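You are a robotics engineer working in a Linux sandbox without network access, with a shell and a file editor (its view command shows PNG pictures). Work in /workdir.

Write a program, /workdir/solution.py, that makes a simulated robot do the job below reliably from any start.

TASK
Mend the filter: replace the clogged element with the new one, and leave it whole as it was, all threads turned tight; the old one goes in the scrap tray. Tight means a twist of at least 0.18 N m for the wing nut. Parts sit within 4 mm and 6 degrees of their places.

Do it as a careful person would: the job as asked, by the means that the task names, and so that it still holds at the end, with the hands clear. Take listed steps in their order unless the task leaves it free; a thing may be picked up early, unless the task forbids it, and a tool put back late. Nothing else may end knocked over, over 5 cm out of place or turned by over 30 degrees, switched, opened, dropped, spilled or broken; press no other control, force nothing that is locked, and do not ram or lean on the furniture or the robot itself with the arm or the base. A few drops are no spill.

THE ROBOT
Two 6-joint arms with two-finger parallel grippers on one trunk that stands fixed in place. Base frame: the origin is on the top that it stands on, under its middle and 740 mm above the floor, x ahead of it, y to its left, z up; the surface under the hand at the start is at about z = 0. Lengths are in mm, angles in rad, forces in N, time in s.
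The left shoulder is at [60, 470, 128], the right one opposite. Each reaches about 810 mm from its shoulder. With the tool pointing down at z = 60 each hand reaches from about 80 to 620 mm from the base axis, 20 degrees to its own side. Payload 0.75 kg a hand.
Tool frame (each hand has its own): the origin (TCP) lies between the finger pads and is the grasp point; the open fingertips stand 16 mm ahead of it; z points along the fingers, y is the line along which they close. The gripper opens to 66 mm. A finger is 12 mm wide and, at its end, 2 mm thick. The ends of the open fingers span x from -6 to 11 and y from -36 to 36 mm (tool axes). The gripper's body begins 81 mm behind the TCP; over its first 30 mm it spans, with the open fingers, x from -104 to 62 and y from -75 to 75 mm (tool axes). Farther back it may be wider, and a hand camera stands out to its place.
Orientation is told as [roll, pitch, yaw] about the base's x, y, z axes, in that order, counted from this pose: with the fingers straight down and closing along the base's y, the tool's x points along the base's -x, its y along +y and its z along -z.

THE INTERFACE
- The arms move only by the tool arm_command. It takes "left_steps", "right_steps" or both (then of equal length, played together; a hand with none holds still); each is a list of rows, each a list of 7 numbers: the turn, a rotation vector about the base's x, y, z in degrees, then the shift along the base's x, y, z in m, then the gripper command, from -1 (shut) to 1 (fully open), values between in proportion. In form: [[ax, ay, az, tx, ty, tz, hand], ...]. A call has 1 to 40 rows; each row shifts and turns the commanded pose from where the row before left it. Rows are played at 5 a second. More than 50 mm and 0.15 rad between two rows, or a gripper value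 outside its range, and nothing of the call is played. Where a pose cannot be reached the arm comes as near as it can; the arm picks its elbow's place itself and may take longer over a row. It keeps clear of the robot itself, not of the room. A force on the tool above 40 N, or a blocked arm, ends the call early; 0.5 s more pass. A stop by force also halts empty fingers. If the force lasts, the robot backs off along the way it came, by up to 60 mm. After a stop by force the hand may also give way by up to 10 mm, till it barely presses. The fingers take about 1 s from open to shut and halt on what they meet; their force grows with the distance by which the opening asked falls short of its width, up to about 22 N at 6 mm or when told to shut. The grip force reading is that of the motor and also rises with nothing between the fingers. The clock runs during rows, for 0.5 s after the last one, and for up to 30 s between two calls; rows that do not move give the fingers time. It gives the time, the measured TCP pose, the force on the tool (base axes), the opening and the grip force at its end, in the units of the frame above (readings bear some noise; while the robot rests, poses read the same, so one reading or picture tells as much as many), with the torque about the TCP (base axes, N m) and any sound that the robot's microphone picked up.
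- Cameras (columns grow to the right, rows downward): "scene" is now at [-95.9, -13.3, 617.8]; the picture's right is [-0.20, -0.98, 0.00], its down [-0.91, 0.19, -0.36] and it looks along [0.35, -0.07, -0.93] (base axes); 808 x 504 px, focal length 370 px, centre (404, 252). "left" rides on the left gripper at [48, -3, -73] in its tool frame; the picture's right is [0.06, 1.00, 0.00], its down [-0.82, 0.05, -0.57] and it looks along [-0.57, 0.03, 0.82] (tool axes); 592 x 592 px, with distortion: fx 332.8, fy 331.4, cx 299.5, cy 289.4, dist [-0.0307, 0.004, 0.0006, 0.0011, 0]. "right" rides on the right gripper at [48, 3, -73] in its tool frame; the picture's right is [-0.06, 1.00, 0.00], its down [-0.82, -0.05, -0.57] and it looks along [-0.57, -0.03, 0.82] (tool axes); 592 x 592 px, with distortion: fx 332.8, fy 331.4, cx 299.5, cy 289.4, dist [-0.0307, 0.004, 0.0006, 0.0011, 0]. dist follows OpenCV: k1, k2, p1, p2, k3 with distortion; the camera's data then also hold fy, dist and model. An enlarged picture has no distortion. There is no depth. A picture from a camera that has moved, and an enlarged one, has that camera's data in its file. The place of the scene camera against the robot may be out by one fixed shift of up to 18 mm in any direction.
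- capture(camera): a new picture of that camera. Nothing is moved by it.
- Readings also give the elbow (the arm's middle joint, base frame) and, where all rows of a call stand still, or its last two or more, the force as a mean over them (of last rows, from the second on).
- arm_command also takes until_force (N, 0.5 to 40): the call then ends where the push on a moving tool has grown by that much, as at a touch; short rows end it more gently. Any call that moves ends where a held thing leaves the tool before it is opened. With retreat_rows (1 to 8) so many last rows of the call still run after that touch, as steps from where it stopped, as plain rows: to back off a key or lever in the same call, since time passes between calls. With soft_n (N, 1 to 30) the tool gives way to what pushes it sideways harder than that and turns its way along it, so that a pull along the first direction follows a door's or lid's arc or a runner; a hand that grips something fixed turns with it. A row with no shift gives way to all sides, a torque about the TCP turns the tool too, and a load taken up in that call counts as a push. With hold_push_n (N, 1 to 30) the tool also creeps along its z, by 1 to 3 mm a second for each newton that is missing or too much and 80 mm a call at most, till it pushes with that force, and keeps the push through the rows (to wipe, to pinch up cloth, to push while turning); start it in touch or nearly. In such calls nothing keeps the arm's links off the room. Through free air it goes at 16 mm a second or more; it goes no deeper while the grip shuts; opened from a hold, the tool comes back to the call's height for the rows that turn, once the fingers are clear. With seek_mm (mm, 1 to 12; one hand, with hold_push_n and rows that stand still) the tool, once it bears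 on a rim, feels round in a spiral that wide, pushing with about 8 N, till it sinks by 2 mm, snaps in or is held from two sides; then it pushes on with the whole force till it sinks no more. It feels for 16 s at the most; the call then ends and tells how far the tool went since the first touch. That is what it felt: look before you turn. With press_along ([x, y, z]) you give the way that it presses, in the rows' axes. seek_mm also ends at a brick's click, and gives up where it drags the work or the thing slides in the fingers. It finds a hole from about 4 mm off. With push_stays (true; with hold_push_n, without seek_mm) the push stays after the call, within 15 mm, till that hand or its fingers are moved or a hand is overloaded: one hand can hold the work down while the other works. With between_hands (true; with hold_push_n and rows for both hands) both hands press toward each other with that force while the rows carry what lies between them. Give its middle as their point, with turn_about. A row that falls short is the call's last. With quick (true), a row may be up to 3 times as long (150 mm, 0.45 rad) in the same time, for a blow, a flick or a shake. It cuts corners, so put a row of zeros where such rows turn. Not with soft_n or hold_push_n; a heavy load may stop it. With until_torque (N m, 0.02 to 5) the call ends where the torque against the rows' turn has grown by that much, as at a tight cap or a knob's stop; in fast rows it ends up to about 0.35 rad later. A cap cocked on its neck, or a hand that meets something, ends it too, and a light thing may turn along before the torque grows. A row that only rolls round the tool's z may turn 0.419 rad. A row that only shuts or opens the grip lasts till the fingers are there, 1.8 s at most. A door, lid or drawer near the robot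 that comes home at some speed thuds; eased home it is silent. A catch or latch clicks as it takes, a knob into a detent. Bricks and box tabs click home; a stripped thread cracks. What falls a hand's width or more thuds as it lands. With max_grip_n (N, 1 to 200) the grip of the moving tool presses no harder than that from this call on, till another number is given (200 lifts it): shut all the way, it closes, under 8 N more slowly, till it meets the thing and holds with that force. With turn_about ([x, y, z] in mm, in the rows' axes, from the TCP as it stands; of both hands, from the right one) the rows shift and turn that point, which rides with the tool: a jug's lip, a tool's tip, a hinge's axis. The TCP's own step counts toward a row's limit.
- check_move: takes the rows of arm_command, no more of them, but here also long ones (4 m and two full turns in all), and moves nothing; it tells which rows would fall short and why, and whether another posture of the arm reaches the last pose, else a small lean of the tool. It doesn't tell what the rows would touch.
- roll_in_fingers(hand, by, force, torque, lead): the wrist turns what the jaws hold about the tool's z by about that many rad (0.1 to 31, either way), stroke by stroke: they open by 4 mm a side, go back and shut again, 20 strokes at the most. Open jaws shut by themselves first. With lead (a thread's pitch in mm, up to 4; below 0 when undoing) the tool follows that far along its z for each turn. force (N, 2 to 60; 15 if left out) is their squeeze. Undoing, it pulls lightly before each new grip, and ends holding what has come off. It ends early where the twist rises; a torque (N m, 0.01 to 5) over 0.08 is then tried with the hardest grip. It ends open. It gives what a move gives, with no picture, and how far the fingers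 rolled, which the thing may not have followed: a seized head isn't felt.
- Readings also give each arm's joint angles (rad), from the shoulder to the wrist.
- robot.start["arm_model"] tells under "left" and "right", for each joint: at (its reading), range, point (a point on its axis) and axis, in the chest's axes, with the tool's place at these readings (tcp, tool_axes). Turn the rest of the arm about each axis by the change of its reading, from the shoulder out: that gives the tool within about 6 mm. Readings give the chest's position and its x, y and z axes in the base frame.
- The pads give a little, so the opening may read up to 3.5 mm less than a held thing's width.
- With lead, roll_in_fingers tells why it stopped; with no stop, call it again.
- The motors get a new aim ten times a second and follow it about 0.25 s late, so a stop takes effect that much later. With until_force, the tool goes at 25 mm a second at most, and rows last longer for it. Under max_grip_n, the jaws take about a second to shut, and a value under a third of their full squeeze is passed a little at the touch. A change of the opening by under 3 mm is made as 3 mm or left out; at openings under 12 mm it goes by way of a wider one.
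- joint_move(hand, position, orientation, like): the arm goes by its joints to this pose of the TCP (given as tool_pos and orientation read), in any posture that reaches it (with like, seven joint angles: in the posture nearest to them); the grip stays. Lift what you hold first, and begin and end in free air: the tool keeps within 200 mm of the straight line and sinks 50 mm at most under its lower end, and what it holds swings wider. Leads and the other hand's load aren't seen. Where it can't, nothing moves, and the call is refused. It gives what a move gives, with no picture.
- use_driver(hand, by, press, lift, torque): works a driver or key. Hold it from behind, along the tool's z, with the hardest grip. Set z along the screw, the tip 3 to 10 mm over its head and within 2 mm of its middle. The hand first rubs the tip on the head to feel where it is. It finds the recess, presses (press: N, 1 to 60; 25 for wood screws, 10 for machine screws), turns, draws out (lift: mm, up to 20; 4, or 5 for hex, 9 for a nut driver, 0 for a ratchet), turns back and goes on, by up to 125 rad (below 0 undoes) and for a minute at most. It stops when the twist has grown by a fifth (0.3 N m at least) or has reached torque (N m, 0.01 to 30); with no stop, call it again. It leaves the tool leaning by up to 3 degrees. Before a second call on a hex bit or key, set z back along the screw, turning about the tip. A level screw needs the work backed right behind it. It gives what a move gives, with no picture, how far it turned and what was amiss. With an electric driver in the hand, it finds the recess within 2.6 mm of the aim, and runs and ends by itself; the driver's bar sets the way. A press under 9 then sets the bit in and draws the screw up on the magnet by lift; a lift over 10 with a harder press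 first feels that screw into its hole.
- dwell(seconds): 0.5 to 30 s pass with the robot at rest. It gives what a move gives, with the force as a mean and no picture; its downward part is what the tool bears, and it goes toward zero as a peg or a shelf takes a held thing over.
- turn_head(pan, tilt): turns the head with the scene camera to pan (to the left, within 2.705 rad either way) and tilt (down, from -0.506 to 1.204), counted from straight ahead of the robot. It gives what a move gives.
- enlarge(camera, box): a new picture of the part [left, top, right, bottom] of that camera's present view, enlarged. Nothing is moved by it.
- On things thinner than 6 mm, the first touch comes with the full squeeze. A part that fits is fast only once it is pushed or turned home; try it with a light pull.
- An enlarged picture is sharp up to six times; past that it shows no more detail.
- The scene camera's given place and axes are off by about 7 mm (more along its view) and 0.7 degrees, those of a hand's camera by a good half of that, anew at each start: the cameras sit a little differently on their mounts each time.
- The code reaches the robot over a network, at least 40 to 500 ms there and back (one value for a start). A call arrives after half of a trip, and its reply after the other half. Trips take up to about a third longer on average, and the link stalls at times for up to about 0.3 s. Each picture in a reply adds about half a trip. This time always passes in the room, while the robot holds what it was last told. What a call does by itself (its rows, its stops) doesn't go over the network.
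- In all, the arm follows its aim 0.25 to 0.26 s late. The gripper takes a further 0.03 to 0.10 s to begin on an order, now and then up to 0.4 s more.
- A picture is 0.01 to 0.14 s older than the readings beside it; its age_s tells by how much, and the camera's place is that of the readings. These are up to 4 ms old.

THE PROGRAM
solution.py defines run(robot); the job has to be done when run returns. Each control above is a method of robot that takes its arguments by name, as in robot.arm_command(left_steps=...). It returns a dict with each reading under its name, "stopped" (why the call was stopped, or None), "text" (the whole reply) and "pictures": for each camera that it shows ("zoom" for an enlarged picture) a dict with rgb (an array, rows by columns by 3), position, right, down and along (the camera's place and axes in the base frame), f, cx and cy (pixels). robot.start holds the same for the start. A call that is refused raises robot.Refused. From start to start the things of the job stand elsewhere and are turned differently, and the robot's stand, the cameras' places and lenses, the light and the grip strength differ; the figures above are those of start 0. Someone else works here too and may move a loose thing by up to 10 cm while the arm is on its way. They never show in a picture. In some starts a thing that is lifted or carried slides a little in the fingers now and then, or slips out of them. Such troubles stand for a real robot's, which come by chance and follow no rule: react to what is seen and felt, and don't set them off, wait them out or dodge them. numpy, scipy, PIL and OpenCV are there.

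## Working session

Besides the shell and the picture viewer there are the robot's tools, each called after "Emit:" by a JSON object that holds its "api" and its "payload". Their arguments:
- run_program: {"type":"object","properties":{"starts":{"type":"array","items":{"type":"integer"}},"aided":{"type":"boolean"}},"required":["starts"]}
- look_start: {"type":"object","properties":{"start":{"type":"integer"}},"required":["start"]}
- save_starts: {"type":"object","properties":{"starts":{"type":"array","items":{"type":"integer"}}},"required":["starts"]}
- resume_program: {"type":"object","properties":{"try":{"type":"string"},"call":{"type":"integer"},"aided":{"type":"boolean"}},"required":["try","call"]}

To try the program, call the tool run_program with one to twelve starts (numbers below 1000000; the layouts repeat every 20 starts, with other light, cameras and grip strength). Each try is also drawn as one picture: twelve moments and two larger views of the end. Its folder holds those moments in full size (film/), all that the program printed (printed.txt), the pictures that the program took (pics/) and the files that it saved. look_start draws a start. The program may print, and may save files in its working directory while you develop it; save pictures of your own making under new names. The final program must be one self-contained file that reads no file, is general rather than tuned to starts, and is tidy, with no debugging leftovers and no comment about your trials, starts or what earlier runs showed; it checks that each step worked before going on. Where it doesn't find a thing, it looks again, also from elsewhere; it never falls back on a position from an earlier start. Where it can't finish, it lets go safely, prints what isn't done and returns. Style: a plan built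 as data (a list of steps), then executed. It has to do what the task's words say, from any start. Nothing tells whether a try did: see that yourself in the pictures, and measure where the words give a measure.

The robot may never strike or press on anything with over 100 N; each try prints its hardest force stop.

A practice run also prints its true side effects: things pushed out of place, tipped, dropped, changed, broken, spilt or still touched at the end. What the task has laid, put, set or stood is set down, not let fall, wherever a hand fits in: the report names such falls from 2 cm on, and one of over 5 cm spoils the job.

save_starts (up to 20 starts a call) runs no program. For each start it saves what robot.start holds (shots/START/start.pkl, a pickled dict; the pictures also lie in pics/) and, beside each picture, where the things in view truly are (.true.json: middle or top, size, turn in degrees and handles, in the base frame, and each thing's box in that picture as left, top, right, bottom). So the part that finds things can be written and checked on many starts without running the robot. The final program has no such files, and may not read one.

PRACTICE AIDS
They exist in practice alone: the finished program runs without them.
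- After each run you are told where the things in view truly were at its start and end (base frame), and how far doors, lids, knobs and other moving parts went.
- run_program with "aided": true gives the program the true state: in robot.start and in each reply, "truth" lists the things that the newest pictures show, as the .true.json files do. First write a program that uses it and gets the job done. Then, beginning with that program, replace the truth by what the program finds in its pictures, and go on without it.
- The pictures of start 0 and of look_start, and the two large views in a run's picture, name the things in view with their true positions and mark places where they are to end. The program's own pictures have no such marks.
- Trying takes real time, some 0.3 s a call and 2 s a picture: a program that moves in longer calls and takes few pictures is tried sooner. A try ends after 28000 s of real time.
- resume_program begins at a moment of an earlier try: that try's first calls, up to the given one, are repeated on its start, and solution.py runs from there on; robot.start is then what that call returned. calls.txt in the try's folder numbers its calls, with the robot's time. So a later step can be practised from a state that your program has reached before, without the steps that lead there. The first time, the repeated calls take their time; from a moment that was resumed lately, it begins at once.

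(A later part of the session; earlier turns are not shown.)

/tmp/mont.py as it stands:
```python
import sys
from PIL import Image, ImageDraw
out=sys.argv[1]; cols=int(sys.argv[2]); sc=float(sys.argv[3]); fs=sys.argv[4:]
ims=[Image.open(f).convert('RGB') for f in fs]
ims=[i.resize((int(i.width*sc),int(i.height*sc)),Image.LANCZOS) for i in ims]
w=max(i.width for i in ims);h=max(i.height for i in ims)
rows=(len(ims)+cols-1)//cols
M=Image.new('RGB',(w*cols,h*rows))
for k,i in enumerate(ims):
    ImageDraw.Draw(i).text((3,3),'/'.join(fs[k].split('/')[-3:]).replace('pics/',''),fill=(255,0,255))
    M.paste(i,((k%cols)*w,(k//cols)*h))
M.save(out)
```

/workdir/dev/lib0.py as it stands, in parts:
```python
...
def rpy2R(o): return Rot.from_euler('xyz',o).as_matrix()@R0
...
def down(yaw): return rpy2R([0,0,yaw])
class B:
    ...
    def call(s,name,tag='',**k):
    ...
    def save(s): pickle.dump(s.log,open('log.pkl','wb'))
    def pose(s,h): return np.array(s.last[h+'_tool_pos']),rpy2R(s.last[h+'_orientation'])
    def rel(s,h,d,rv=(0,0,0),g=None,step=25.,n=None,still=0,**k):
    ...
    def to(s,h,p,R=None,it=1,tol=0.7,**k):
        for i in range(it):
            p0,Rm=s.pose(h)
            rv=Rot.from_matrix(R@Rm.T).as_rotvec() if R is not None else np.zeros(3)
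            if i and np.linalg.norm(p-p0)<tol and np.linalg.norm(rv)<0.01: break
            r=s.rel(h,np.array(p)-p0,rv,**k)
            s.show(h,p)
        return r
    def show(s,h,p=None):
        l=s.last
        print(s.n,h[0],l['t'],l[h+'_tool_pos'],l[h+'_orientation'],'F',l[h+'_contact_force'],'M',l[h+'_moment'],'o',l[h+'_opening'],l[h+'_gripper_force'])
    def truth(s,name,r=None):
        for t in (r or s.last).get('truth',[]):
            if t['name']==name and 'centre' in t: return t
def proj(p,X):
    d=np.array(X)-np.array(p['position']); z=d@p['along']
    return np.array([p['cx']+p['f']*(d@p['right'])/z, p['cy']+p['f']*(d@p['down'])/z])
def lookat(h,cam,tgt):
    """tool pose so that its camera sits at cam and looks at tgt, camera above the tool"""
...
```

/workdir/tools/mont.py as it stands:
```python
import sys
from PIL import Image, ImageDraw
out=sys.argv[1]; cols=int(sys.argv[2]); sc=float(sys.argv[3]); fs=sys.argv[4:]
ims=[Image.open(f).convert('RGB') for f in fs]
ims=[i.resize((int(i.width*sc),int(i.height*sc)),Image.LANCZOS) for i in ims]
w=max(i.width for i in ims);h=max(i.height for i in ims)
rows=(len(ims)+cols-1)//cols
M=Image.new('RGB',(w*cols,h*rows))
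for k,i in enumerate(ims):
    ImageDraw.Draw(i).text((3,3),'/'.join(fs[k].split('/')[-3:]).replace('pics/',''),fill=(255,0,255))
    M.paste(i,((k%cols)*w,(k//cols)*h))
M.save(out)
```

```bash
cd /workdir && cut -c1-130 runs/003_start5/printed.txt | sed -n '1,16p;36,50p'; ls runs/003_start5 runs/003_start5/pics | grep -v json | tr '\n' ' '; P=runs/003_start5/pics; python3 tools/mont.py /tmp/a.png 3 0.9 $(ls $P/*_right.png | tail -3) $(ls $P/*_zoom.png | tail -3)
```

```text
1 l 2.4 [251.5, 399.3, 326.2] [-0.005, -0.005, -0.002] F [3.2, -2.6, 4.3] M [-0.01, -0.11, 0.05] o 65.9 0.0
2 r 4.3 [250.2, -3.7, 264.8] [0.0, -0.005, 0.005] F [-1.4, -3.4, -0.8] M [-0.09, 0.05, 0.08] o 65.9 0.1
3 r 5.5 [251.5, 0.6, 258.9] [0.005, -0.007, 0.0] F [0.8, 2.1, 1.9] M [-0.08, 0.0, 0.08] o 65.9 0.0
4 r 6.7 [249.7, 0.5, 255.8] [-0.004, 0.005, -0.005] F [2.1, 4.8, 0.8] M [-0.04, -0.03, 0.0] o 65.9 0.0
5 r 7.9 [249.7, 0.5, 255.7] [-0.003, 0.007, -0.005] F [1.9, 3.9, 1.8] M [-0.05, 0.0, -0.03] o 65.9 0.0
dict_keys(['stopped', 'text', 't', 'left_tool_pos', 'left_orientation', 'left_contact_force', 'left_moment', 'left_opening', 'left
8 r 10.7 [250.6, 0.6, 212.4] [-0.021, 0.009, -0.007] F [5.0, 11.3, 3.5] M [-0.02, 0.03, -0.1] o 65.9 0.1
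9 r 11.9 [250.4, 0.5, 219.2] [0.002, 0.0, -0.007] F [2.8, 6.6, 1.0] M [0.05, -0.02, -0.06] o 65.9 0.0
10 r 13.0 [250.4, 0.6, 220.8] [0.007, -0.002, 0.0] F [5.4, 12.5, 4.0] M [-0.04, 0.05, -0.07] o 65.9 0.0
11 r 14.2 [249.9, -1.0, 220.4] [0.002, 0.0, 0.0] F [1.8, 5.4, 1.1] M [0.02, -0.06, -0.02] o 65.9 0.0
 []
14 r 17.1 [247.7, -2.1, 188.8] [-0.003, -0.002, 0.003] F [5.3, 11.4, 3.1] M [-0.05, 0.08, 0.02] o 65.9 0.0
15 r 18.2 [247.0, -2.5, 196.3] [0.0, -0.002, 0.006] F [-1.9, -5.9, -3.0] M [-0.05, -0.05, -0.1] o 65.9 0.0
16 r 19.4 [248.1, 1.0, 194.6] [0.013, -0.005, 0.005] F [-1.3, -6.3, -1.2] M [-0.06, 0.02, -0.03] o 65.9 0.1
17 r 20.6 [248.3, 1.2, 190.1] [0.005, 0.002, 0.004] F [-2.5, -4.8, -2.1] M [0.07, -0.07, 0.04] o 65.9 0.0
 []
38 r 44.2 [252.6, 4.9, 188.2] [-0.003, 0.002, 0.002] F [-0.3, -2.0, -0.6] M [-0.03, 0.05, 0.09] o 65.9 0.1
39 r 45.4 [252.9, 5.3, 188.1] [-0.002, 0.002, 0.002] F [2.1, 3.8, 2.8] M [-0.06, 0.05, 0.12] o 65.9 0.1
40 r 46.5 [252.6, 4.7, 185.5] [-0.005, 0.003, 0.002] F [2.7, 7.6, 1.9] M [-0.06, 0.1, 0.06] o 65.9 0.1
41 r 47.7 [252.1, 4.0, 183.9] [-0.009, 0.005, 0.002] F [3.7, 8.9, 3.5] M [-0.06, 0.05, 0.09] o 65.9 0.1
42 r 48.9 [251.8, 3.3, 181.0] [-0.014, 0.007, 0.002] F [4.4, 10.3, 3.9] M [-0.05, 0.03, 0.03] o 65.9 0.1
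43 r 50.0 [251.6, 2.6, 179.5] [-0.017, 0.007, 0.002] F [5.2, 10.7, 3.0] M [-0.03, 0.05, 0.03] o 65.9 0.0
44 r 51.2 [251.5, 2.3, 180.0] [-0.017, 0.007, 0.002] F [2.8, 6.0, 1.1] M [0.02, -0.03, 0.02] o 65.9 0.1
45 r 52.4 [251.2, 1.6, 180.3] [-0.019, 0.009, 0.002] F [1.8, 3.5, -1.2] M [0.07, 0.01, 0.04] o 65.9 0.1
46 r 53.5 [250.7, 0.9, 180.8] [-0.023, 0.011, 0.002] F [0.1, 1.4, -2.4] M [0.06, -0.01, 0.02] o 65.9 0.1
47 r 54.7 [250.7, 0.8, 182.1] [-0.025, 0.011, 0.002] F [0.3, -1.7, -3.4] M [0.09, 0.0, 0.03] o 65.9 0.0
48 r 55.9 [250.6, 0.8, 183.6] [-0.023, 0.011, 0.002] F [-0.6, -2.1, -3.5] M [0.05, -0.03, 0.0] o 65.9 0.0
49 r 57.0 [250.8, 1.1, 185.7] [-0.019, 0.009, 0.002] F [-0.9, -2.0, -3.2] M [0.04, -0.03, 0.01] o 65.9 0.1
50 r 58.2 [250.8, 1.2, 186.1] [-0.019, 0.009, 0.002] F [-0.3, -2.1, -2.4] M [-0.01, 0.0, 0.03] o 65.9 0.0
51 r 59.4 [250.9, 1.5, 186.4] [-0.016, 0.007, 0.002] F [-0.9, -0.8, -1.7] M [-0.05, 0.05, 0.01] o 65.9 0.0
52 r 60.5 [251.5, 2.5, 186.6] [-0.01, 0.005, 0.002] F [2.2, 7.7, 2.5] M [-0.05, 0.08, 0.0] o 65.9 0.1
runs/003_start5: calls.txt film film.png log.pkl pics printed.txt solution.py  runs/003_start5/pics: 000_left.png 000_right.png 000_scene.png 007_right.png 008_zoom.png 014_right.png 015_zoom.png 021_right.png 022_zoom.png 067_scene.png 068_zoom.png 
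```

View /tmp/a.png

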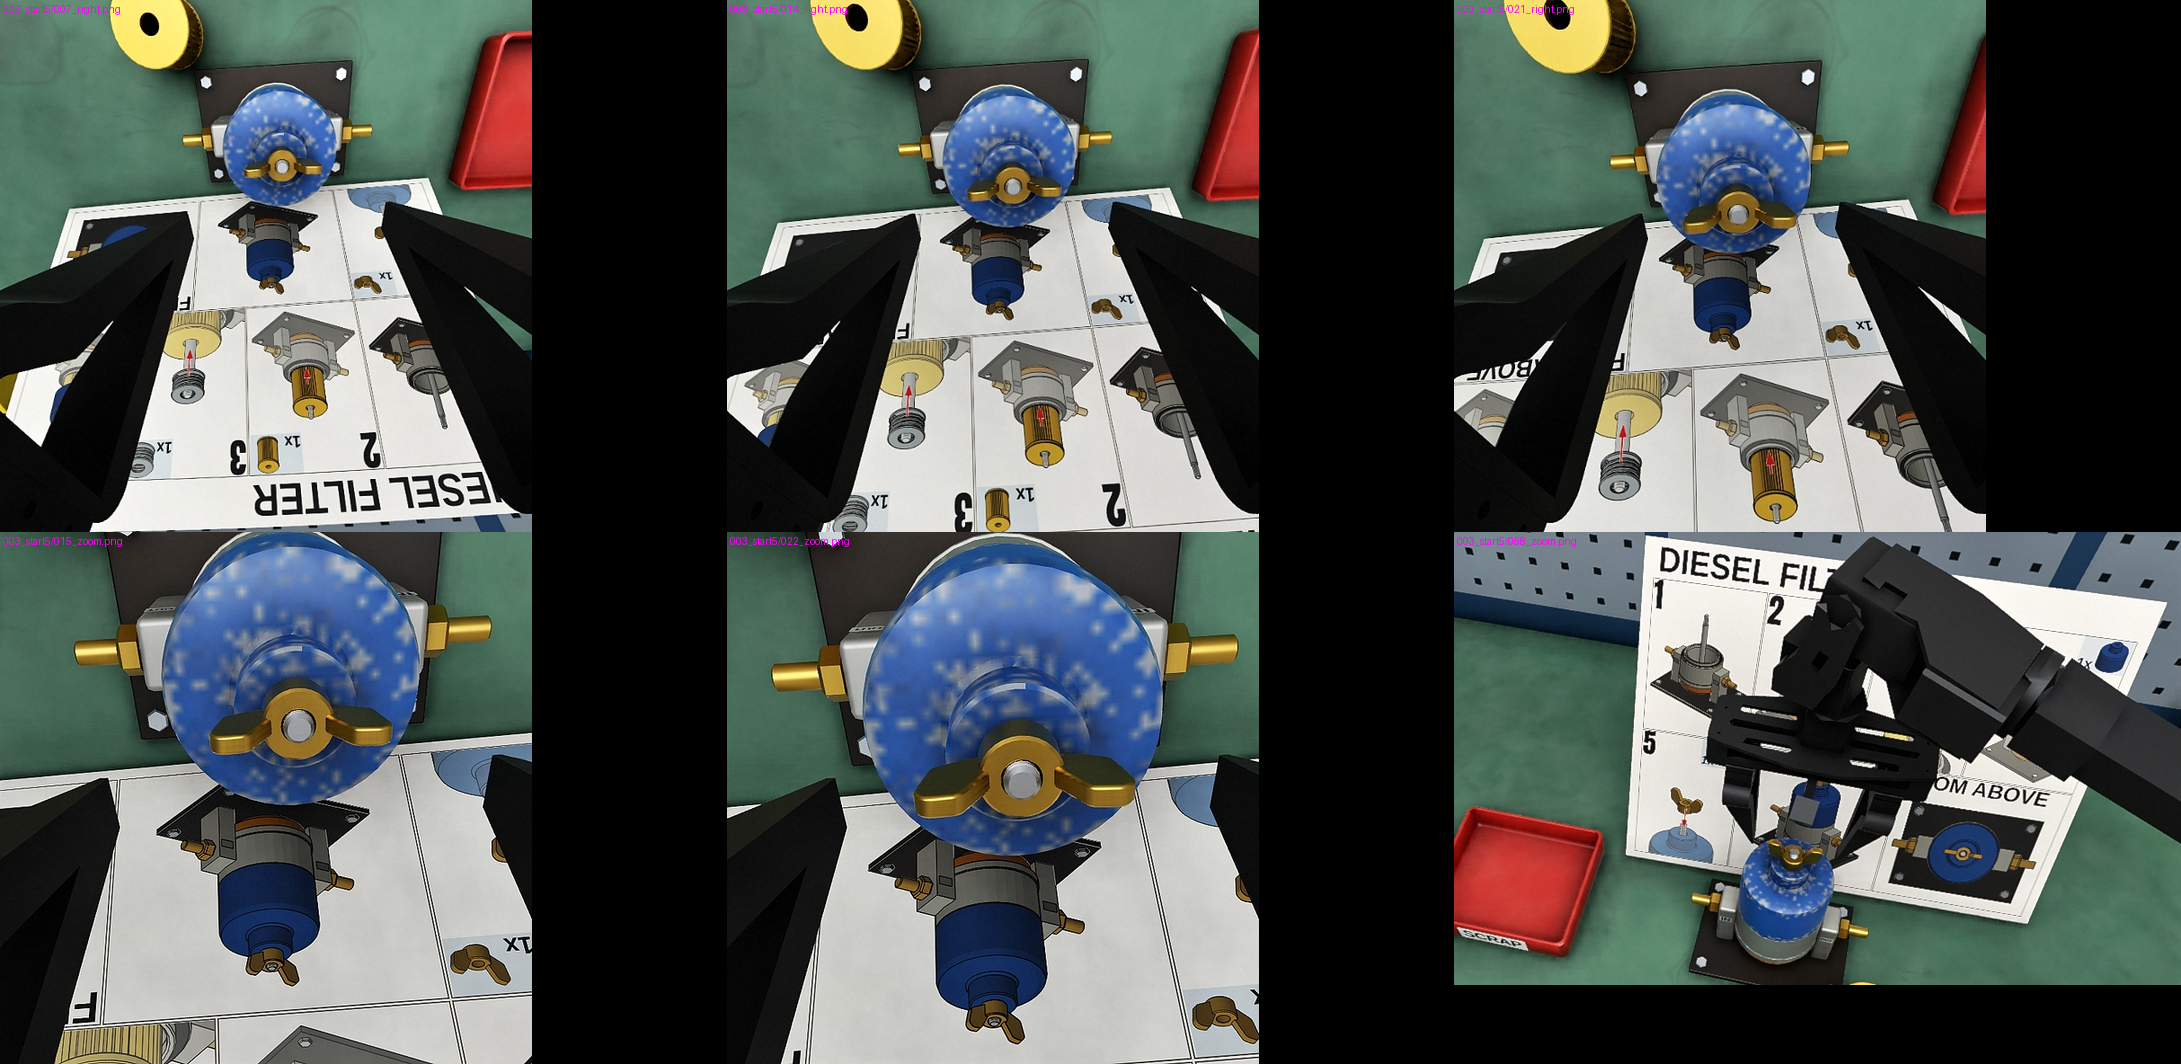

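```bash
cd /workdir && cat > dev/kin.py <<'E'
import numpy as np
from scipy.spatial.transform import Rotation as Rot
J=[0,1,3,4,5,6]
class Kin:
    def __init__(s,start,h):
        m=start['arm_model'][h]; c=np.array(start['chest position'])
        s.at=np.array(m['at'])[J]; s.pt=np.array(m['point'])[J]+c; s.ax=np.array(m['axis'])[J]
        s.ax/=np.linalg.norm(s.ax,axis=1)[:,None]
        s.p=np.array(m['tcp'])+c; s.R=Rot.from_matrix(np.array(m['tool_axes']).T).as_matrix()
    def fk(s,q):
        R=np.eye(3); t=np.zeros(3); A=[];P=[]
        for a,p,d in zip(s.ax,s.pt,q-s.at):
            A.append(R@a);P.append(R@p+t)
            r=Rot.from_rotvec(a*d).as_matrix(); t=t+R@(p-r@p); R=R@r
        p=R@s.p+t; A=np.array(A);P=np.array(P)
        return p,R@s.R,np.vstack([np.cross(A,p-P).T,A.T])
    def ik(s,p,R,q):
        q=np.array(q,float)
        for i in range(30):
            p0,R0,Jm=s.fk(q)
            e=np.r_[p-p0,Rot.from_matrix(R@R0.T).as_rotvec()]
            d=np.linalg.solve(Jm,e); q+=d*min(1,0.3/max(abs(d).max(),1e-9))
            if abs(d).max()<1e-7: break
        return q
E
cat > /tmp/an.py <<'E'
import sys; sys.path.insert(0,'dev')
from lib0 import *; from kin import *
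np.set_printoptions(precision=1,suppress=True,linewidth=200)
st=pickle.load(open('shots/5/start.pkl','rb')); L=pickle.load(open('runs/003_start5/log.pkl','rb'))
h='right'; K=Kin(st,h)
pc=np.array(st[h+'_tool_pos']);Rc=rpy2R(st[h+'_orientation'])
for r in L:
    if r['name']!='arm_command' or h+'_steps' not in r['args']: continue
    for row in r['args'][h+'_steps']:
        pc=pc+np.array(row[3:6])*1000; Rc=Rot.from_rotvec(np.radians(row[:3])).as_matrix()@Rc
    q=np.array(r[h+'_joint angles'])[J]
    p,R,Jm=K.fk(q)
    qc=K.ik(pc,Rc,q)
    Jm[:3]/=1000
    tau=Jm.T@np.r_[r[h+'_contact_force'],r[h+'_moment']]
    print(r['n'],'c-m',pc-r[h+'_tool_pos'],'dq',np.round((qc-q)*1000).astype(int),'tau',np.round(tau*100).astype(int),'q',np.round(q*1000).astype(int))
print(p-r[h+'_tool_pos'])
E
python3 /tmp/an.py
```

```text
2 c-m [-0.4  3.2 -3.6] dq [   2   58 -104    4   47   10] tau [ 9  0 47  5 84 -8] q [1185  740  290   -5 2110 1176]
3 c-m [-1.9  2.6 -2.5] dq [   3  173 -336    7  171   12] tau [ 11 -60 -53   2 -38  -8] q [1185  744  302   -3 2089 1183]
4 c-m [-1.6  2.1  1.7] dq [   4   61 -126    5   68    7] tau [  -8   29  -45   -6 -102    0] q [1185  750  302    5 2094 1192]
5 c-m [-1.3  1.6  6. ] dq [   4  165 -352    1  183    1] tau [-18 -32 -64  -8 -82   3] q [1185  750  304    5 2094 1192]
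8 c-m [-1.9  1.  13.6] dq [  5  -8 -35  -2  17  -7] tau [ -30  -71 -254   -8 -242   10] q [1185  613  714    2 1838 1192]
9 c-m [-2.3  0.5 14.4] dq [  6  -8 -35  -3  19 -14] tau [ -12   10 -123   -4 -149    6] q [1185  592  724    2 1824 1192]
10 c-m [-2.7 -0.1 13.6] dq [  7  -4 -42  -4  28 -13] tau [ -23  -71 -280   -5 -267    7] q [1185  588  728    2 1820 1185]
11 c-m [-2.6  0.9 13.2] dq [  7   3 -52  -4  33 -13] tau [  16   -8 -107    2 -118    2] q [1185  585  735    2 1822 1185]
14 c-m [-0.3  3.  14.4] dq [  3   7 -60   0  38 -12] tau [ -32  -73 -291   -8 -243   -2] q [1190  546  908   -3 1689 1185]
15 c-m [2.7 5.5 8.1] dq [ -1  22 -65   2  27 -12] tau [-32 112 189 -16 126  10] q [1190  545  885   -2 1712 1185]
16 c-m [4.6 4.5 3.5] dq [ -5  32 -67   0  33 -10] tau [-60  25 143 -23 133   3] q [1190  548  885    2 1695 1185]
17 c-m [6.3 3.3 3.4] dq [ -8  33 -67  -4  38  -9] tau [ 32  64 140   7  99  -4] q [1189  557  883    5 1696 1185]
20 c-m [6.8 3.9 5. ] dq [ -8  32 -71  -4  33 -11] tau [ 53 125 283  18 208   1] q [1187  560  883    5 1702 1185]
21 c-m [6.4 4.1 5.2] dq [ -8  30 -71  -4  35 -13] tau [ -5 138 288  -3 207   5] q [1185  564  880    5 1702 1185]
22 c-m [6.5 3.7 4.5] dq [ -9  30 -66  -1  32 -15] tau [ 26  80 269  14 225   8] q [1185  567  871    2 1707 1185]
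23 c-m [7.3 3.7 4.5] dq [-11  32 -70  -1  33 -14] tau [ -4  77 212   2 168   9] q [1185  567  871    2 1707 1183]
24 c-m [7.1 3.7 5. ] dq [-10  30 -70  -1  33 -15] tau [ 38  56 169  21 141   9] q [1182  571  867    2 1709 1182]
25 c-m [6.7 3.9 5.5] dq [-10  31 -71  -1  35 -15] tau [ 22 107 272  14 211  10] q [1180  572  864    2 1709 1180]
26 c-m [5.6 3.8 5.5] dq [ -8  29 -67  -1  33 -11] tau [  3  47 167   3 145   8] q [1180  572  864    2 1709 1178]
27 c-m [4.4 3.7 5.6] dq [ -4  27 -63  -1  31  -9] tau [13 32 44  8 28  5] q [1178  572  864    2 1709 1178]
28 c-m [3.3 3.6 5.6] dq [ -2  25 -59  -1  32  -8] tau [ 10 -61 -80   5 -42   2] q [1178  572  864    2 1707 1178]
29 c-m [2.2 3.6 6. ] dq [ -1  22 -57  -1  32  -6] tau [  25  -82 -167   12 -117    2] q [1178  572  866    2 1705 1178]
30 c-m [1.3 3.7 6.2] dq [  1  20 -55  -1  30  -4] tau [ -14 -117 -186   -5 -121    3] q [1178  572  867    2 1705 1178]
31 c-m [0.4 3.7 6.4] dq [  1  18 -51  -1  29  -2] tau [ -16 -125 -187   -5 -113   -7] q [1180  572  867    2 1705 1178]
32 c-m [0.6 4.7 6.5] dq [  2  23 -60  -1  33  -2] tau [-21 -47 -41 -11 -14  -9] q [1180  572  867    2 1705 1178]
33 c-m [0.9 6.1 5. ] dq [  3  29 -64  -1  30  -1] tau [-33 131 254 -14 179 -12] q [1180  572  862    2 1712 1178]
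34 c-m [0.9 6.9 5. ] dq [  3  34 -73  -1  33  -2] tau [-49  34  80 -19  66  -8] q [1180  572  862    2 1712 1180]
35 c-m [1.2 7.  5.7] dq [  2  35 -80  -1  40  -1] tau [-45  99 263 -19 206  -9] q [1182  576  859    2 1710 1180]
36 c-m [1.2 6.9 5.3] dq [  3  36 -80  -1  38  -1] tau [-69  86 261 -22 213  -5] q [1182  581  850    2 1716 1180]
37 c-m [1.9 5.7 5.1] dq [  0  32 -74  -1  37  -3] tau [-30 154 285 -14 203 -13] q [1185  590  834    2 1721 1183]
38 c-m [2.  4.6 5.3] dq [  0  27 -64  -1  33  -4] tau [-15  24  53  -5  44  -9] q [1185  590  834    2 1721 1183]
39 c-m [1.7 3.2 5.4] dq [ -1  21 -55  -1  31  -4] tau [ -15 -110 -143   -6  -79  -12] q [1185  590  834    2 1719 1183]
40 c-m [2.  2.8 8. ] dq [ -2  16 -56  -1  31  -5] tau [  24  -42 -175   15 -151   -6] q [1185  590  845    2 1714 1183]
41 c-m [2.5 2.5 9.6] dq [ -2  11 -52  -1  28  -6] tau [   5 -118 -251    2 -184   -9] q [1185  590  850    2 1714 1183]
42 c-m [ 2.8  2.2 12.5] dq [ -3   7 -53  -1  29  -7] tau [  -8 -133 -292   -3 -217   -3] q [1185  588  860    2 1709 1183]
43 c-m [ 3.   1.9 14. ] dq [ -4   2 -53  -1  29  -7] tau [ -38  -88 -280  -12 -231   -3] q [1185  588  869    2 1705 1183]
44 c-m [ 3.1  2.2 14.5] dq [ -4   5 -58  -1  33  -7] tau [ -15  -25 -144   -8 -135   -2] q [1185  586  869    2 1705 1183]
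45 c-m [ 3.4  2.9 15.2] dq [ -4   7 -63  -1  33  -7] tau [-14  76 -35  -3 -85  -4] q [1185  585  869    2 1709 1183]
46 c-m [ 3.9  3.6 15.7] dq [ -4   8 -68  -1  32  -7] tau [ 24 123  42  10 -34  -2] q [1185  585  869    2 1714 1183]
47 c-m [ 3.9  3.7 15.4] dq [ -4   9 -68  -1  31  -7] tau [-44 156 115 -15  19  -3] q [1185  585  864    2 1719 1183]
48 c-m [ 4.   3.7 14.9] dq [ -4  10 -70  -1  34  -7] tau [-12 160 132  -6  36   0] q [1185  585  860    2 1721 1183]
49 c-m [ 3.8  3.4 13.8] dq [ -4  11 -67  -1  31  -7] tau [  5 145 124   0  37  -1] q [1185  585  852    2 1728 1183]
50 c-m [ 3.8  3.3 12.4] dq [ -4  10 -62  -1  27  -7] tau [-23 111 104 -10  41  -3] q [1185  585  852    2 1728 1183]
51 c-m [ 3.7  3.  11.1] dq [ -4  11 -56  -1  26  -7] tau [28 87 74 13 28 -1] q [1185  583  852    2 1724 1183]
52 c-m [3.1 2.  9.9] dq [ -4  10 -51  -1  27  -7] tau [  44  -73 -193   22 -151    0] q [1185  583  852    2 1719 1183]
53 c-m [2.9 1.8 9.1] dq [ -4   9 -47  -1  26  -7] tau [ -24 -103 -245   -9 -186    1] q [1185  583  853    2 1716 1183]
54 c-m [ 3.   1.9 10.4] dq [ -4   8 -49  -1  28  -7] tau [  -9  -88 -240   -2 -192    4] q [1185  583  860    2 1710 1183]
55 c-m [3.  2.  9.4] dq [ -4   7 -44  -1  24  -7] tau [ -10  -48 -181   -4 -152    1] q [1185  583  860    2 1710 1183]Traceback (most recent call last):
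  File "/tmp/an.py", line 17, in <module>
    print(p-r[h+'_tool_pos'])
            ~^^^^^^^^^^^^^^^
KeyError: 'right_tool_pos'
```

```bash
cd /workdir && cat > dev/e2.py <<'E'
def run(robot):
    b=B(robot); rng=np.random.default_rng(0)
    F=np.array(b.truth('wing nut')['centre'])
    h='left'
    b.to('right',[250,-400,320],down(0))
    def shot(tag,w=150):
        r=b.call('capture',camera=h,tag=tag)
        u,v=proj(r['pictures'][h],F-[0,0,90])
        b.call('enlarge',camera=h,box=[int(u-w),int(v-w),int(u+w),int(v+w)],tag=tag)
    for p,yaw in (([0,0,110],0),([0,0,60],-0.8),([0,0,60],-1.57),([0,0,60],-2.4),([0,60,60],-1.57),([-70,0,60],0)):
        b.to(h,F+p,down(yaw),it=2); shot('top')
    for cam in ([-130,60,90],[-120,150,20],[-40,220,20],[-140,160,-30]):
        R=lookat(h,F+cam,F-[0,0,80])
        b.to(h,F+cam-R@np.array([48,-3,-73]),R,it=2); shot('side')
    b.to(h,F+[0,100,100],down(-1.2),it=1)
    b.to(h,F+[0,0,50],down(-1.2),it=1)
    print('zero')
    for i in range(3): b.rel(h,[0,0,0],still=2); b.show(h)
    print('steps')
    for i in range(20):
        d=rng.uniform(-4,4,3); p0=b.pose(h)[0]; b.rel(h,d,still=2); print(d.round(1),(b.pose(h)[0]-p0).round(1)); b.call('capture',camera=h,tag='step')
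    b.save()
E
cat dev/lib0.py dev/e2.py > solution.py
```

```text
(no output)
```

Emit:
{"api": "run_program", "payload": {"starts": [8], "aided": true}}

```text
start 8: the program crashed; ended at 5 s after 5 calls; force stops 0; side effects: none; picture: runs/004_start8/film.png
truly, at the start (base frame, mm): new element middle [324.0, -44.0, 33.0], turned 72.0 degrees; filter cover middle [300.0, 100.0, 110.0], turned -90.0 degrees; wing nut middle [300.0, 100.0, 156.0], turned -90.0 degrees; scrap tray top [300.0, 370.0, 4.0], turned -90.0 degrees; scrap tray middle [300.0, 370.0, 15.0], turned -90.0 degrees; fuel filter box middle [610.0, -450.0, 45.0], turned -85.0 degrees; fuel filter box middle [620.0, -355.0, 45.0], turned -93.0 degrees; diesel filter leaflet middle [536.0, 14.0, 133.0], turned -98.0 degrees
truly, at the end (base frame, mm): new element middle [324.0, -44.0, 33.0], turned 72.0 degrees; filter cover middle [300.0, 100.0, 110.0], turned -90.0 degrees; wing nut middle [300.0, 100.0, 156.0], turned -90.0 degrees; scrap tray top [300.0, 370.0, 4.0], turned -90.0 degrees; diesel filter leaflet middle [536.0, 14.0, 133.0], turned -98.0 degrees; scrap tray middle [300.0, 370.0, 15.0], turned -90.0 degrees
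1 r 1.4 [251.6, -401.7, 321.1] [-0.004, 0.002, 0.0] F [3.3, 0.8, 3.7] M [-0.04, 0.07, 0.06] o 66.0 0.0
2 l 4.0 [300.6, 101.5, 263.2] [0.012, -0.005, -0.002] F [-4.4, 6.7, -5.6] M [-0.11, 0.02, -0.07] o 66.0 0.0
3 l 4.8 [300.5, 99.6, 265.3] [0.005, -0.002, -0.001] F [-4.2, 6.4, -4.2] M [-0.02, -0.06, -0.03] o 66.0 0.1
Traceback (most recent call last):
  File "solution.py", line 67, in run
    b.to(h,F+p,down(yaw),it=2); shot('top')
                                ~~~~^^^^^^^
  File "solution.py", line 65, in shot
    b.call('enlarge',camera=h,box=[int(u-w),int(v-w),int(u+w),int(v+w)],tag=tag)
    ~~~~~~^^^^^^^^^^^^^^^^^^^^^^^^^^^^^^^^^^^^^^^^^^^^^^^^^^^^^^^^^^^^^^^^^^^^^^
  File "solution.py", line 11, in call
    r=getattr(s.r,name)(**k); s.n+=1
Refused: -17 is not a number from 0 to 592
```

```bash
cd /workdir && sed -i "s/        b.call('enlarge',camera=h,box=\[int(u-w)/        u,v=np.clip([u,v],w,592-w)\n&/" dev/e2.py && cat dev/lib0.py dev/e2.py > solution.py
```

```text
(no output)
```

Emit:
{"api": "run_program", "payload": {"starts": [8], "aided": true}}

```text
start 8: the program ran to its end; ended at 65 s after 86 calls; force stops 0; side effects: none; picture: runs/005_start8/film.png
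truly, at the start (base frame, mm): new element middle [324.0, -44.0, 33.0], turned 72.0 degrees; filter cover middle [300.0, 100.0, 110.0], turned -90.0 degrees; wing nut middle [300.0, 100.0, 156.0], turned -90.0 degrees; scrap tray top [300.0, 370.0, 4.0], turned -90.0 degrees; scrap tray middle [300.0, 370.0, 15.0], turned -90.0 degrees; fuel filter box middle [610.0, -450.0, 45.0], turned -85.0 degrees; fuel filter box middle [620.0, -355.0, 45.0], turned -93.0 degrees; diesel filter leaflet middle [536.0, 14.0, 133.0], turned -98.0 degrees
truly, at the end (base frame, mm): new element middle [324.0, -44.0, 33.0], turned 72.0 degrees; filter cover middle [300.0, 100.0, 110.0], turned -90.0 degrees; wing nut middle [300.0, 100.0, 156.0], turned -90.0 degrees; scrap tray top [300.0, 370.0, 4.0], turned -90.0 degrees; scrap tray middle [300.0, 370.0, 15.0], turned -90.0 degrees; diesel filter leaflet middle [536.0, 14.0, 133.0], turned -98.0 degrees
, -0.07] o 66.0 0.0
18 l 16.2 [298.7, 154.4, 217.1] [0.01, 0.024, -1.593] F [3.9, -5.9, 2.2] M [0.04, 0.05, -0.09] o 66.0 0.1
19 l 16.9 [299.7, 160.2, 216.1] [0.004, -0.001, -1.562] F [3.5, -6.2, 1.7] M [0.06, 0.0, -0.06] o 66.0 0.1
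22 l 20.6 [232.6, 106.8, 218.4] [0.037, -0.01, 0.009] F [-2.1, 6.1, -2.7] M [-0.07, -0.07, -0.09] o 66.0 0.1
23 l 21.4 [230.6, 97.9, 218.1] [-0.004, -0.007, 0.007] F [2.2, -1.5, 1.9] M [0.08, 0.01, 0.03] o 66.0 0.0
26 l 25.2 [225.7, 119.6, 193.3] [-0.697, 0.684, 1.185] F [2.6, -4.3, 0.9] M [0.08, 0.02, 0.06] o 66.0 0.1
27 l 26.2 [225.4, 119.7, 194.3] [-0.693, 0.693, 1.19] F [1.4, -3.0, 1.6] M [0.05, 0.02, 0.02] o 66.0 0.1
30 l 27.3 [224.1, 120.5, 192.8] [-0.7, 0.717, 1.181] F [1.3, -4.9, 1.2] M [0.1, -0.03, -0.02] o 66.0 0.1
31 l 28.1 [225.5, 123.5, 192.6] [-0.7, 0.747, 1.188] F [0.3, -5.1, 1.1] M [0.09, 0.02, 0.07] o 66.0 0.1
34 l 29.4 [227.6, 131.9, 189.0] [-0.704, 0.813, 1.175] F [1.2, -3.8, 1.1] M [0.05, 0.07, 0.02] o 66.0 0.2
35 l 30.1 [227.9, 132.3, 188.9] [-0.703, 0.819, 1.173] F [0.6, -4.5, 1.0] M [0.08, 0.07, 0.05] o 66.0 0.0
38 l 33.0 [219.0, 185.0, 138.7] [-2.573, 1.307, -0.346] F [-4.2, 14.3, 30.9] M [4.5, 2.53, -0.48] o 66.0 0.1
39 l 33.8 [219.0, 185.1, 138.7] [-2.574, 1.307, -0.346] F [-4.7, 14.9, 28.8] M [4.16, 2.23, -0.58] o 66.0 0.0
42 l 34.9 [226.6, 187.2, 136.9] [-2.639, 1.344, -0.358] F [2.9, 6.9, 9.4] M [1.47, 0.28, -0.57] o 66.0 0.0
43 l 35.6 [223.4, 182.7, 135.9] [-2.702, 1.358, -0.423] F [1.1, 3.7, 4.4] M [0.35, 0.01, -0.12] o 66.0 0.1
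zero
44 l 36.8 [223.0, 182.1, 135.9] [-2.712, 1.36, -0.434] F [0.9, 2.4, 2.3] M [0.2, -0.04, -0.08] o 66.0 0.1
45 l 38.0 [222.7, 181.7, 135.9] [-2.712, 1.36, -0.438] F [-0.2, 2.2, 2.5] M [-0.02, -0.14, 0.06] o 66.0 0.2
46 l 39.2 [222.7, 181.6, 135.9] [-2.714, 1.36, -0.44] F [1.4, 2.1, 1.6] M [-0.06, -0.07, 0.03] o 66.0 0.0
steps
[ 1.1 -1.8 -3.7] [-0.7 -0.4  1.2]
[-3.9  2.5  3.3] [ 0.8  0.4 -0.6]
[0.9 1.8 0.3] [-0.3 -0.3  0. ]
[ 3.5  2.5 -4. ] [-1.6 -1.6 -0.2]
[ 2.9 -3.7  1.8] [-0.3 -0.9  0. ]
[-2.6  2.9  0.3] [0.9 0.7 0.1]
[-1.6 -0.6 -3.8] [0. 0. 0.]
[-3.   1.4  1.2] [ 0.7  1.8 -0.1]
[ 0.9 -0.9  4. ] [-0.3  0.4  2.1]
[3.8 1.5 1.2] [ 1.2 -0.6  1.7]
[ 1.5 -0.9 -2.9] [ 1.5  0.4 -0.5]
[ 1.8  0.2 -1.5] [ 1.4  1.  -2.2]
[-0.1  3.1  3.5] [0.8 0.7 1.5]
[-1.1  0.6 -1.4] [0.  1.8 0.9]
[ 0.8 -1.3 -0.9] [ 0.3  0.4 -0.1]
[ 3.1 -2.2  1. ] [ 1.  -1.3 -1.5]
[-3.3  2.7  2.3] [1.  1.4 0.9]
[-2.1  3.  -3.5] [-2.   2.6  0.8]
[-1.3 -2.8 -0.4] [-1.9 -0.6 -2.2]
[ 2.4 -2.2 -3.6] [-0.3 -1.3 -2.1]
```

```bash
cd /workdir && P=runs/005_start8/pics; ls $P/*zoom.png | tr '\n' ' '; python3 tools/mont.py /tmp/a.png 4 0.7 $(ls $P/*_zoom.png) runs/005_start8/film/$(ls runs/005_start8/film | sed -n 8p); ls runs/005_start8/film; grep -n -i "stopped" runs/005_start8/printed.txt; python3 - <<'E'
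import pickle
L=pickle.load(open('runs/005_start8/log.pkl','rb'))
for r in L:
    if r['n'] in (26,38,42): print(r['text'][:700])
E
```

```text
runs/005_start8/pics/005_zoom.png runs/005_start8/pics/010_zoom.png runs/005_start8/pics/015_zoom.png runs/005_start8/pics/019_zoom.png runs/005_start8/pics/024_zoom.png runs/005_start8/pics/029_zoom.png runs/005_start8/pics/033_zoom.png runs/005_start8/pics/038_zoom.png runs/005_start8/pics/042_zoom.png runs/005_start8/pics/047_zoom.png 00_0s.png
01_5s.png
02_10s.png
03_21s.png
04_26s.png
05_33s.png
06_38s.png
07_43s.png
08_49s.png
09_60s.png
10_65s.png
11_65s.png
t: 25.2
left_tool_pos: [225.7, 119.6, 193.3]
left_orientation: [-0.697, 0.684, 1.185]
left_contact_force: [2.6, -4.3, 0.9]
left_moment: [0.08, 0.02, 0.06]
left_opening: 66.0
left_gripper_force: 0.1
left_joint angles: [1.197, -0.353, 0.0, 2.328, -0.51, 0.271, 3.067]
left_elbow: [43.2, 514.0, 430.0]
left hand out of reach, approached as far as the arm can: row 15 (row 15: joint 6 at its end (1 is at the shoulder); short by 2.0 mm and 0.07 rad)
right_tool_pos: [250.1, -401.4, 320.1]
right_orientation: [-0.004, 0.004, 0.002]
right_contact_force: [1.2, 0.3, 0.2]
right_moment: [-0.03, 0.04, 0.0]
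right_opening: 66.0
right_gripper_force: 0.0
right_joint angles: [0.347, -0.464, 0.0, 1.707, -0.002, 1.
t: 33.0
left_tool_pos: [219.0, 185.0, 138.7]
left_orientation: [-2.573, 1.307, -0.346]
left_contact_force: [-4.2, 14.3, 30.9]
left_moment: [4.5, 2.53, -0.48]
left_opening: 66.0
left_gripper_force: 0.1
left_joint angles: [1.251, 0.318, 0.0, 2.873, 0.326, -1.838, 3.012]
left_elbow: [107.0, 327.2, 394.1]
left hand out of reach, approached as far as the arm can: row 9 (row 9: joint 5, 6 at its end (1 is at the shoulder); short by 11.0 mm and 0.105 rad)
right_tool_pos: [249.9, -401.3, 320.1]
right_orientation: [-0.004, 0.004, 0.002]
right_contact_force: [0.7, -0.7, -0.2]
right_moment: [0.0, -0.01, 0.07]
right_opening: 66.0
right_gripper_force: 0.0
right_joint angles: [0.347, -0.464, 0.0, 1.707, -
t: 34.9
left_tool_pos: [226.6, 187.2, 136.9]
left_orientation: [-2.639, 1.344, -0.358]
left_contact_force: [2.9, 6.9, 9.4]
left_moment: [1.47, 0.28, -0.57]
left_opening: 66.0
left_gripper_force: 0.0
left_joint angles: [1.274, 0.3, 0.0, 2.862, 0.405, -1.789, 3.039]
left_elbow: [103.0, 331.1, 397.1]
left hand out of reach, approached as far as the arm can: row 1 (row 1: joint 6 at its end (1 is at the shoulder); short by 2.0 mm and 0.07 rad)
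right_tool_pos: [249.9, -401.3, 320.1]
right_orientation: [-0.004, 0.004, 0.002]
right_contact_force: [1.4, 0.1, 1.4]
right_moment: [0.01, 0.03, 0.04]
right_opening: 66.0
right_gripper_force: 0.1
right_joint angles: [0.347, -0.464, 0.0, 1.707, -0.002, 1.90
```

View /tmp/a.png

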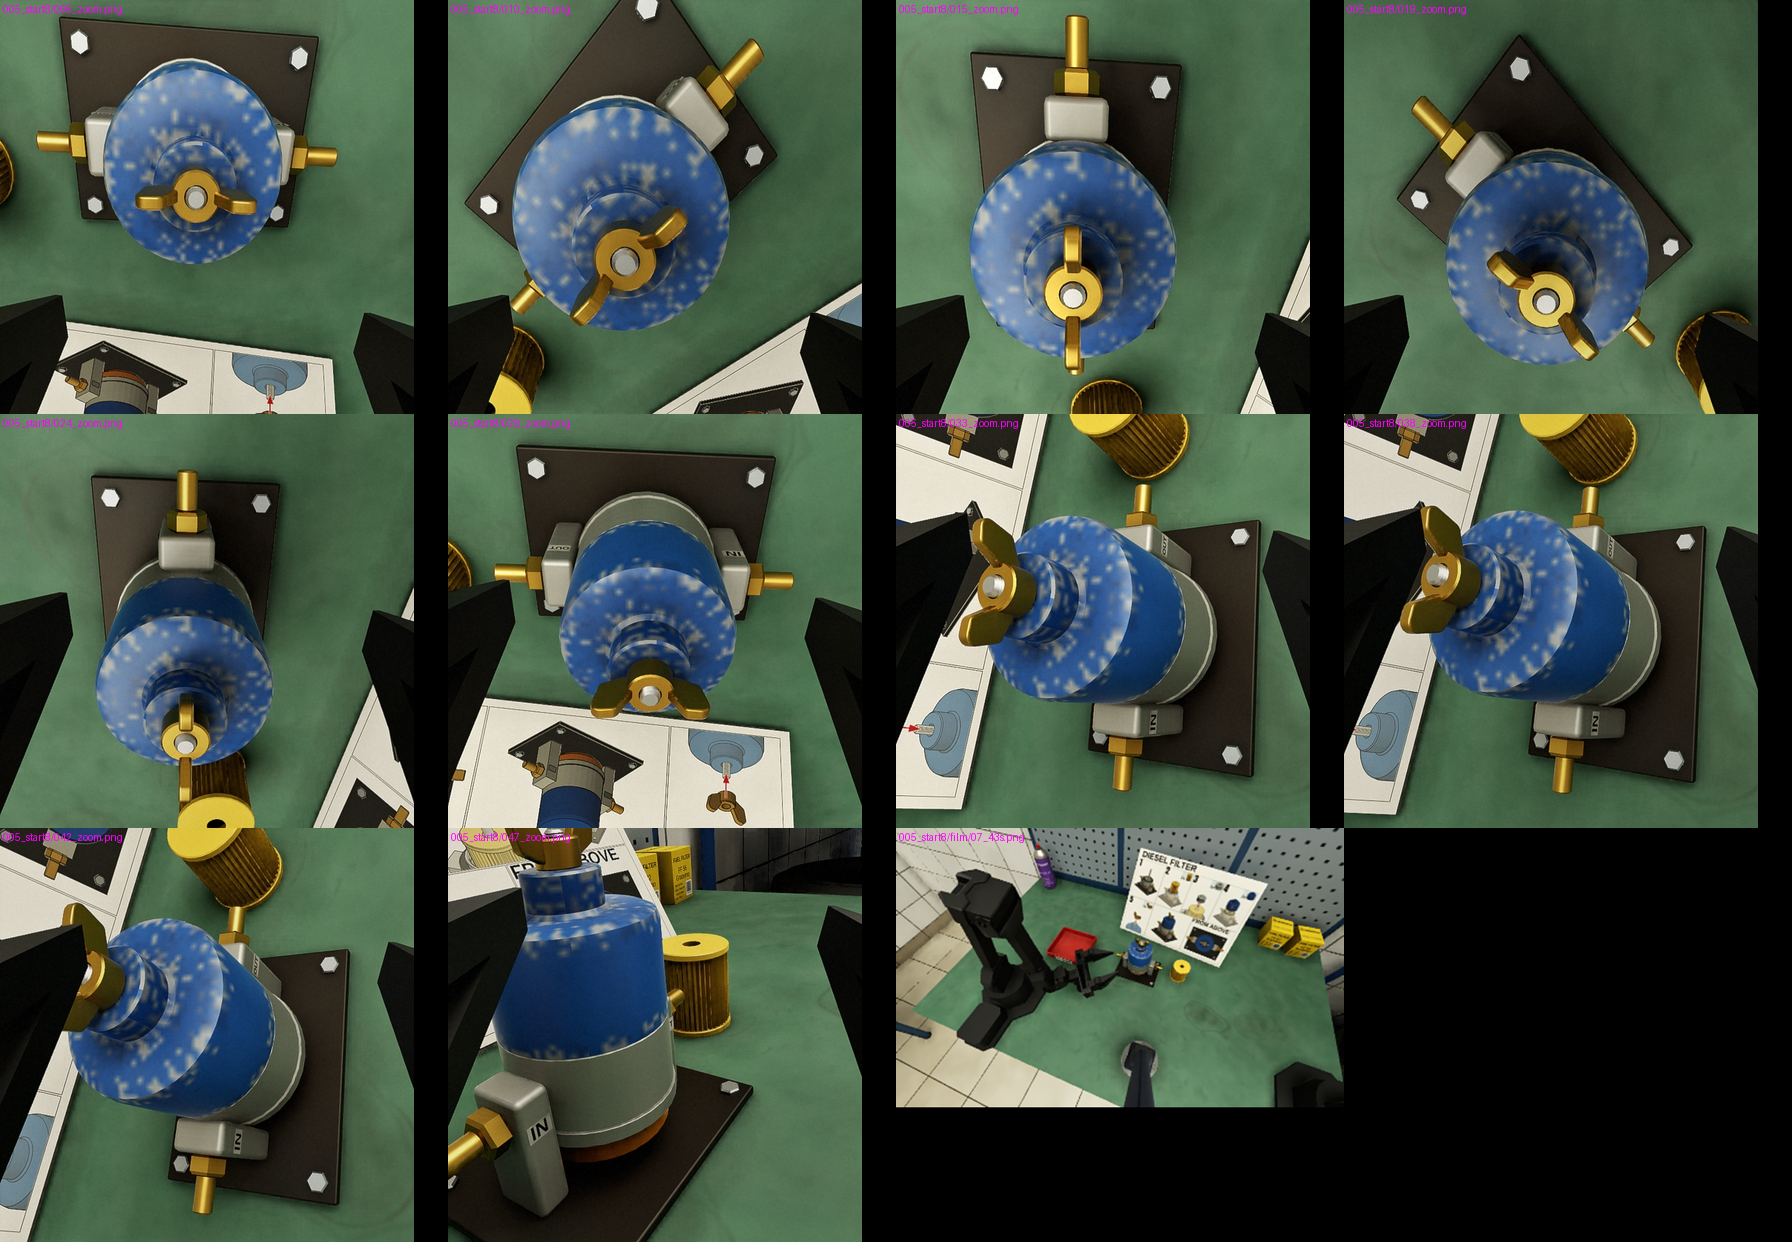

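```bash
cd /workdir && cat > dev/ba0.py <<'E'
import sys,json; sys.path.insert(0,'dev')
from lib0 import *
from scipy.optimize import least_squares
np.set_printoptions(precision=2,suppress=True,linewidth=200)
P='runs/005_start8/pics/'
s=0.7
def pk(k,x,y): return np.array([x-448*(k%4),y-414*(k//4)])/s
names=['005','010','015','019','024','029','033','038','042','047']
# A: near-left(+y), B near-right(-y), C far-left, D far-right ; b bolts, c corners, n nipples, s stud
obs={0:dict(bB=(79,42),bA=(299,59),bD=(95,205),bC=(277,213),cB=(61,18),cA=(318,38),cD=(82,217),cC=(289,226),nR=(38,140),nL=(337,157),s=(196,199)),
1:dict(bA=(647,8),bB=(489,205),bC=(754,155),cB=(465,203),cC=(777,155),nL=(757,44),s=(625,262)),
2:dict(bA=(991,78),bC=(1161,87),cA=(971,53),cC=(1181,66),nL=(1077,16),s=(1073,297)),
3:dict(bC=(1520,69),bA=(1420,200),bD=(1671,247),cC=(1519,37),cA=(1397,199),cD=(1692,245),nL=(1418,101),s=(1546,302)),
4:dict(bA=(110,498),bC=(261,503),cA=(92,478),cC=(279,486),nL=(187,471),s=(186,746)),
5:dict(bB=(536,469),bA=(756,478),cB=(517,448),cA=(775,459),nR=(495,572),nL=(793,581),s=(651,696)),
6:dict(bB=(1240,536),bA=(1232,755),bC=(1099,738),cB=(1257,521),cA=(1250,776),cC=(1088,749),nR=(1144,486),nL=(1121,791),s=(991,584)),
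8:dict(bB=(329,965),bA=(317,1182),bC=(180,1164),cB=(346,951),cA=(336,1204),cC=(168,1176),nL=(202,1212))}
cams={k:json.load(open(P+names[k]+'_zoom.json')) for k in obs}
F=np.array([300,100,0.])
def pts(m):
    bx,by,bz,cx,cy,cz,ny,nz=m; d={}
    for n,(a,b) in dict(A=(-1,1),B=(-1,-1),C=(1,1),D=(1,-1)).items():
        d['b'+n]=[a*bx,b*by,bz]; d['c'+n]=[a*cx,b*cy,cz]
    d['nL']=[0,ny,nz]; d['nR']=[0,-ny,nz]; d['s']=[0,0,158]
    return d
def res(x):
    d=pts(x[:8]); o=[]
    for i,k in enumerate(obs):
        c=cams[k]; R=Rot.from_rotvec(x[8+6*i:11+6*i]).as_matrix()@np.array([c['right'],c['down'],c['along']]).T; t=np.array(c['position'])+x[11+6*i:14+6*i]
        for n,uv in obs[k].items():
            X=R.T@(F+d[n]-t); o+=list(np.array([c['cx'],c['cy']])+c['f']*X[:2]/X[2]-pk(k,*uv))
        o+=list(x[11+6*i:14+6*i]/10)
    return np.array(o)
r=least_squares(res,np.r_[45,60,9,55,70,6,85,58,np.zeros(6*len(obs))],loss='soft_l1')
print(r.x[:8],np.abs(r.fun).mean())
for i,k in enumerate(obs): print(names[k],np.degrees(r.x[8+6*i:11+6*i]),r.x[11+6*i:14+6*i])
pickle.dump({names[k]:r.x[8+6*i:14+6*i] for i,k in enumerate(obs)},open('dev/ba0.pkl','wb'))
E
python3 dev/ba0.py; python3 tools/mont.py /tmp/a.png 3 1.1 runs/005_start8/pics/0{15,33,47}_zoom.png
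```

```text
[43.68 63.54  9.64 53.46 73.24  6.82 83.51 53.12] 0.5219264513120058
005 [ 2.82 -2.98  0.04] [ 3.79 -2.48 -1.44]
010 [ 3.15 -2.88 -0.94] [ 4.07 -3.21  1.56]
015 [ 3.25 -3.06 -0.83] [ 2.15 -3.48  3.03]
019 [ 3.28 -3.24 -0.88] [ 1.09 -3.3   5.56]
024 [ 2.98 -2.9  -1.31] [ 3.19 -0.79  4.57]
029 [ 2.48 -2.69 -1.1 ] [ 9.35 -1.27 -0.77]
033 [ 1.87 -3.17 -2.7 ] [-1.01 -2.38 -2.39]
042 [ 1.51 -2.69 -3.41] [-4.4  -0.78 -3.13]
```

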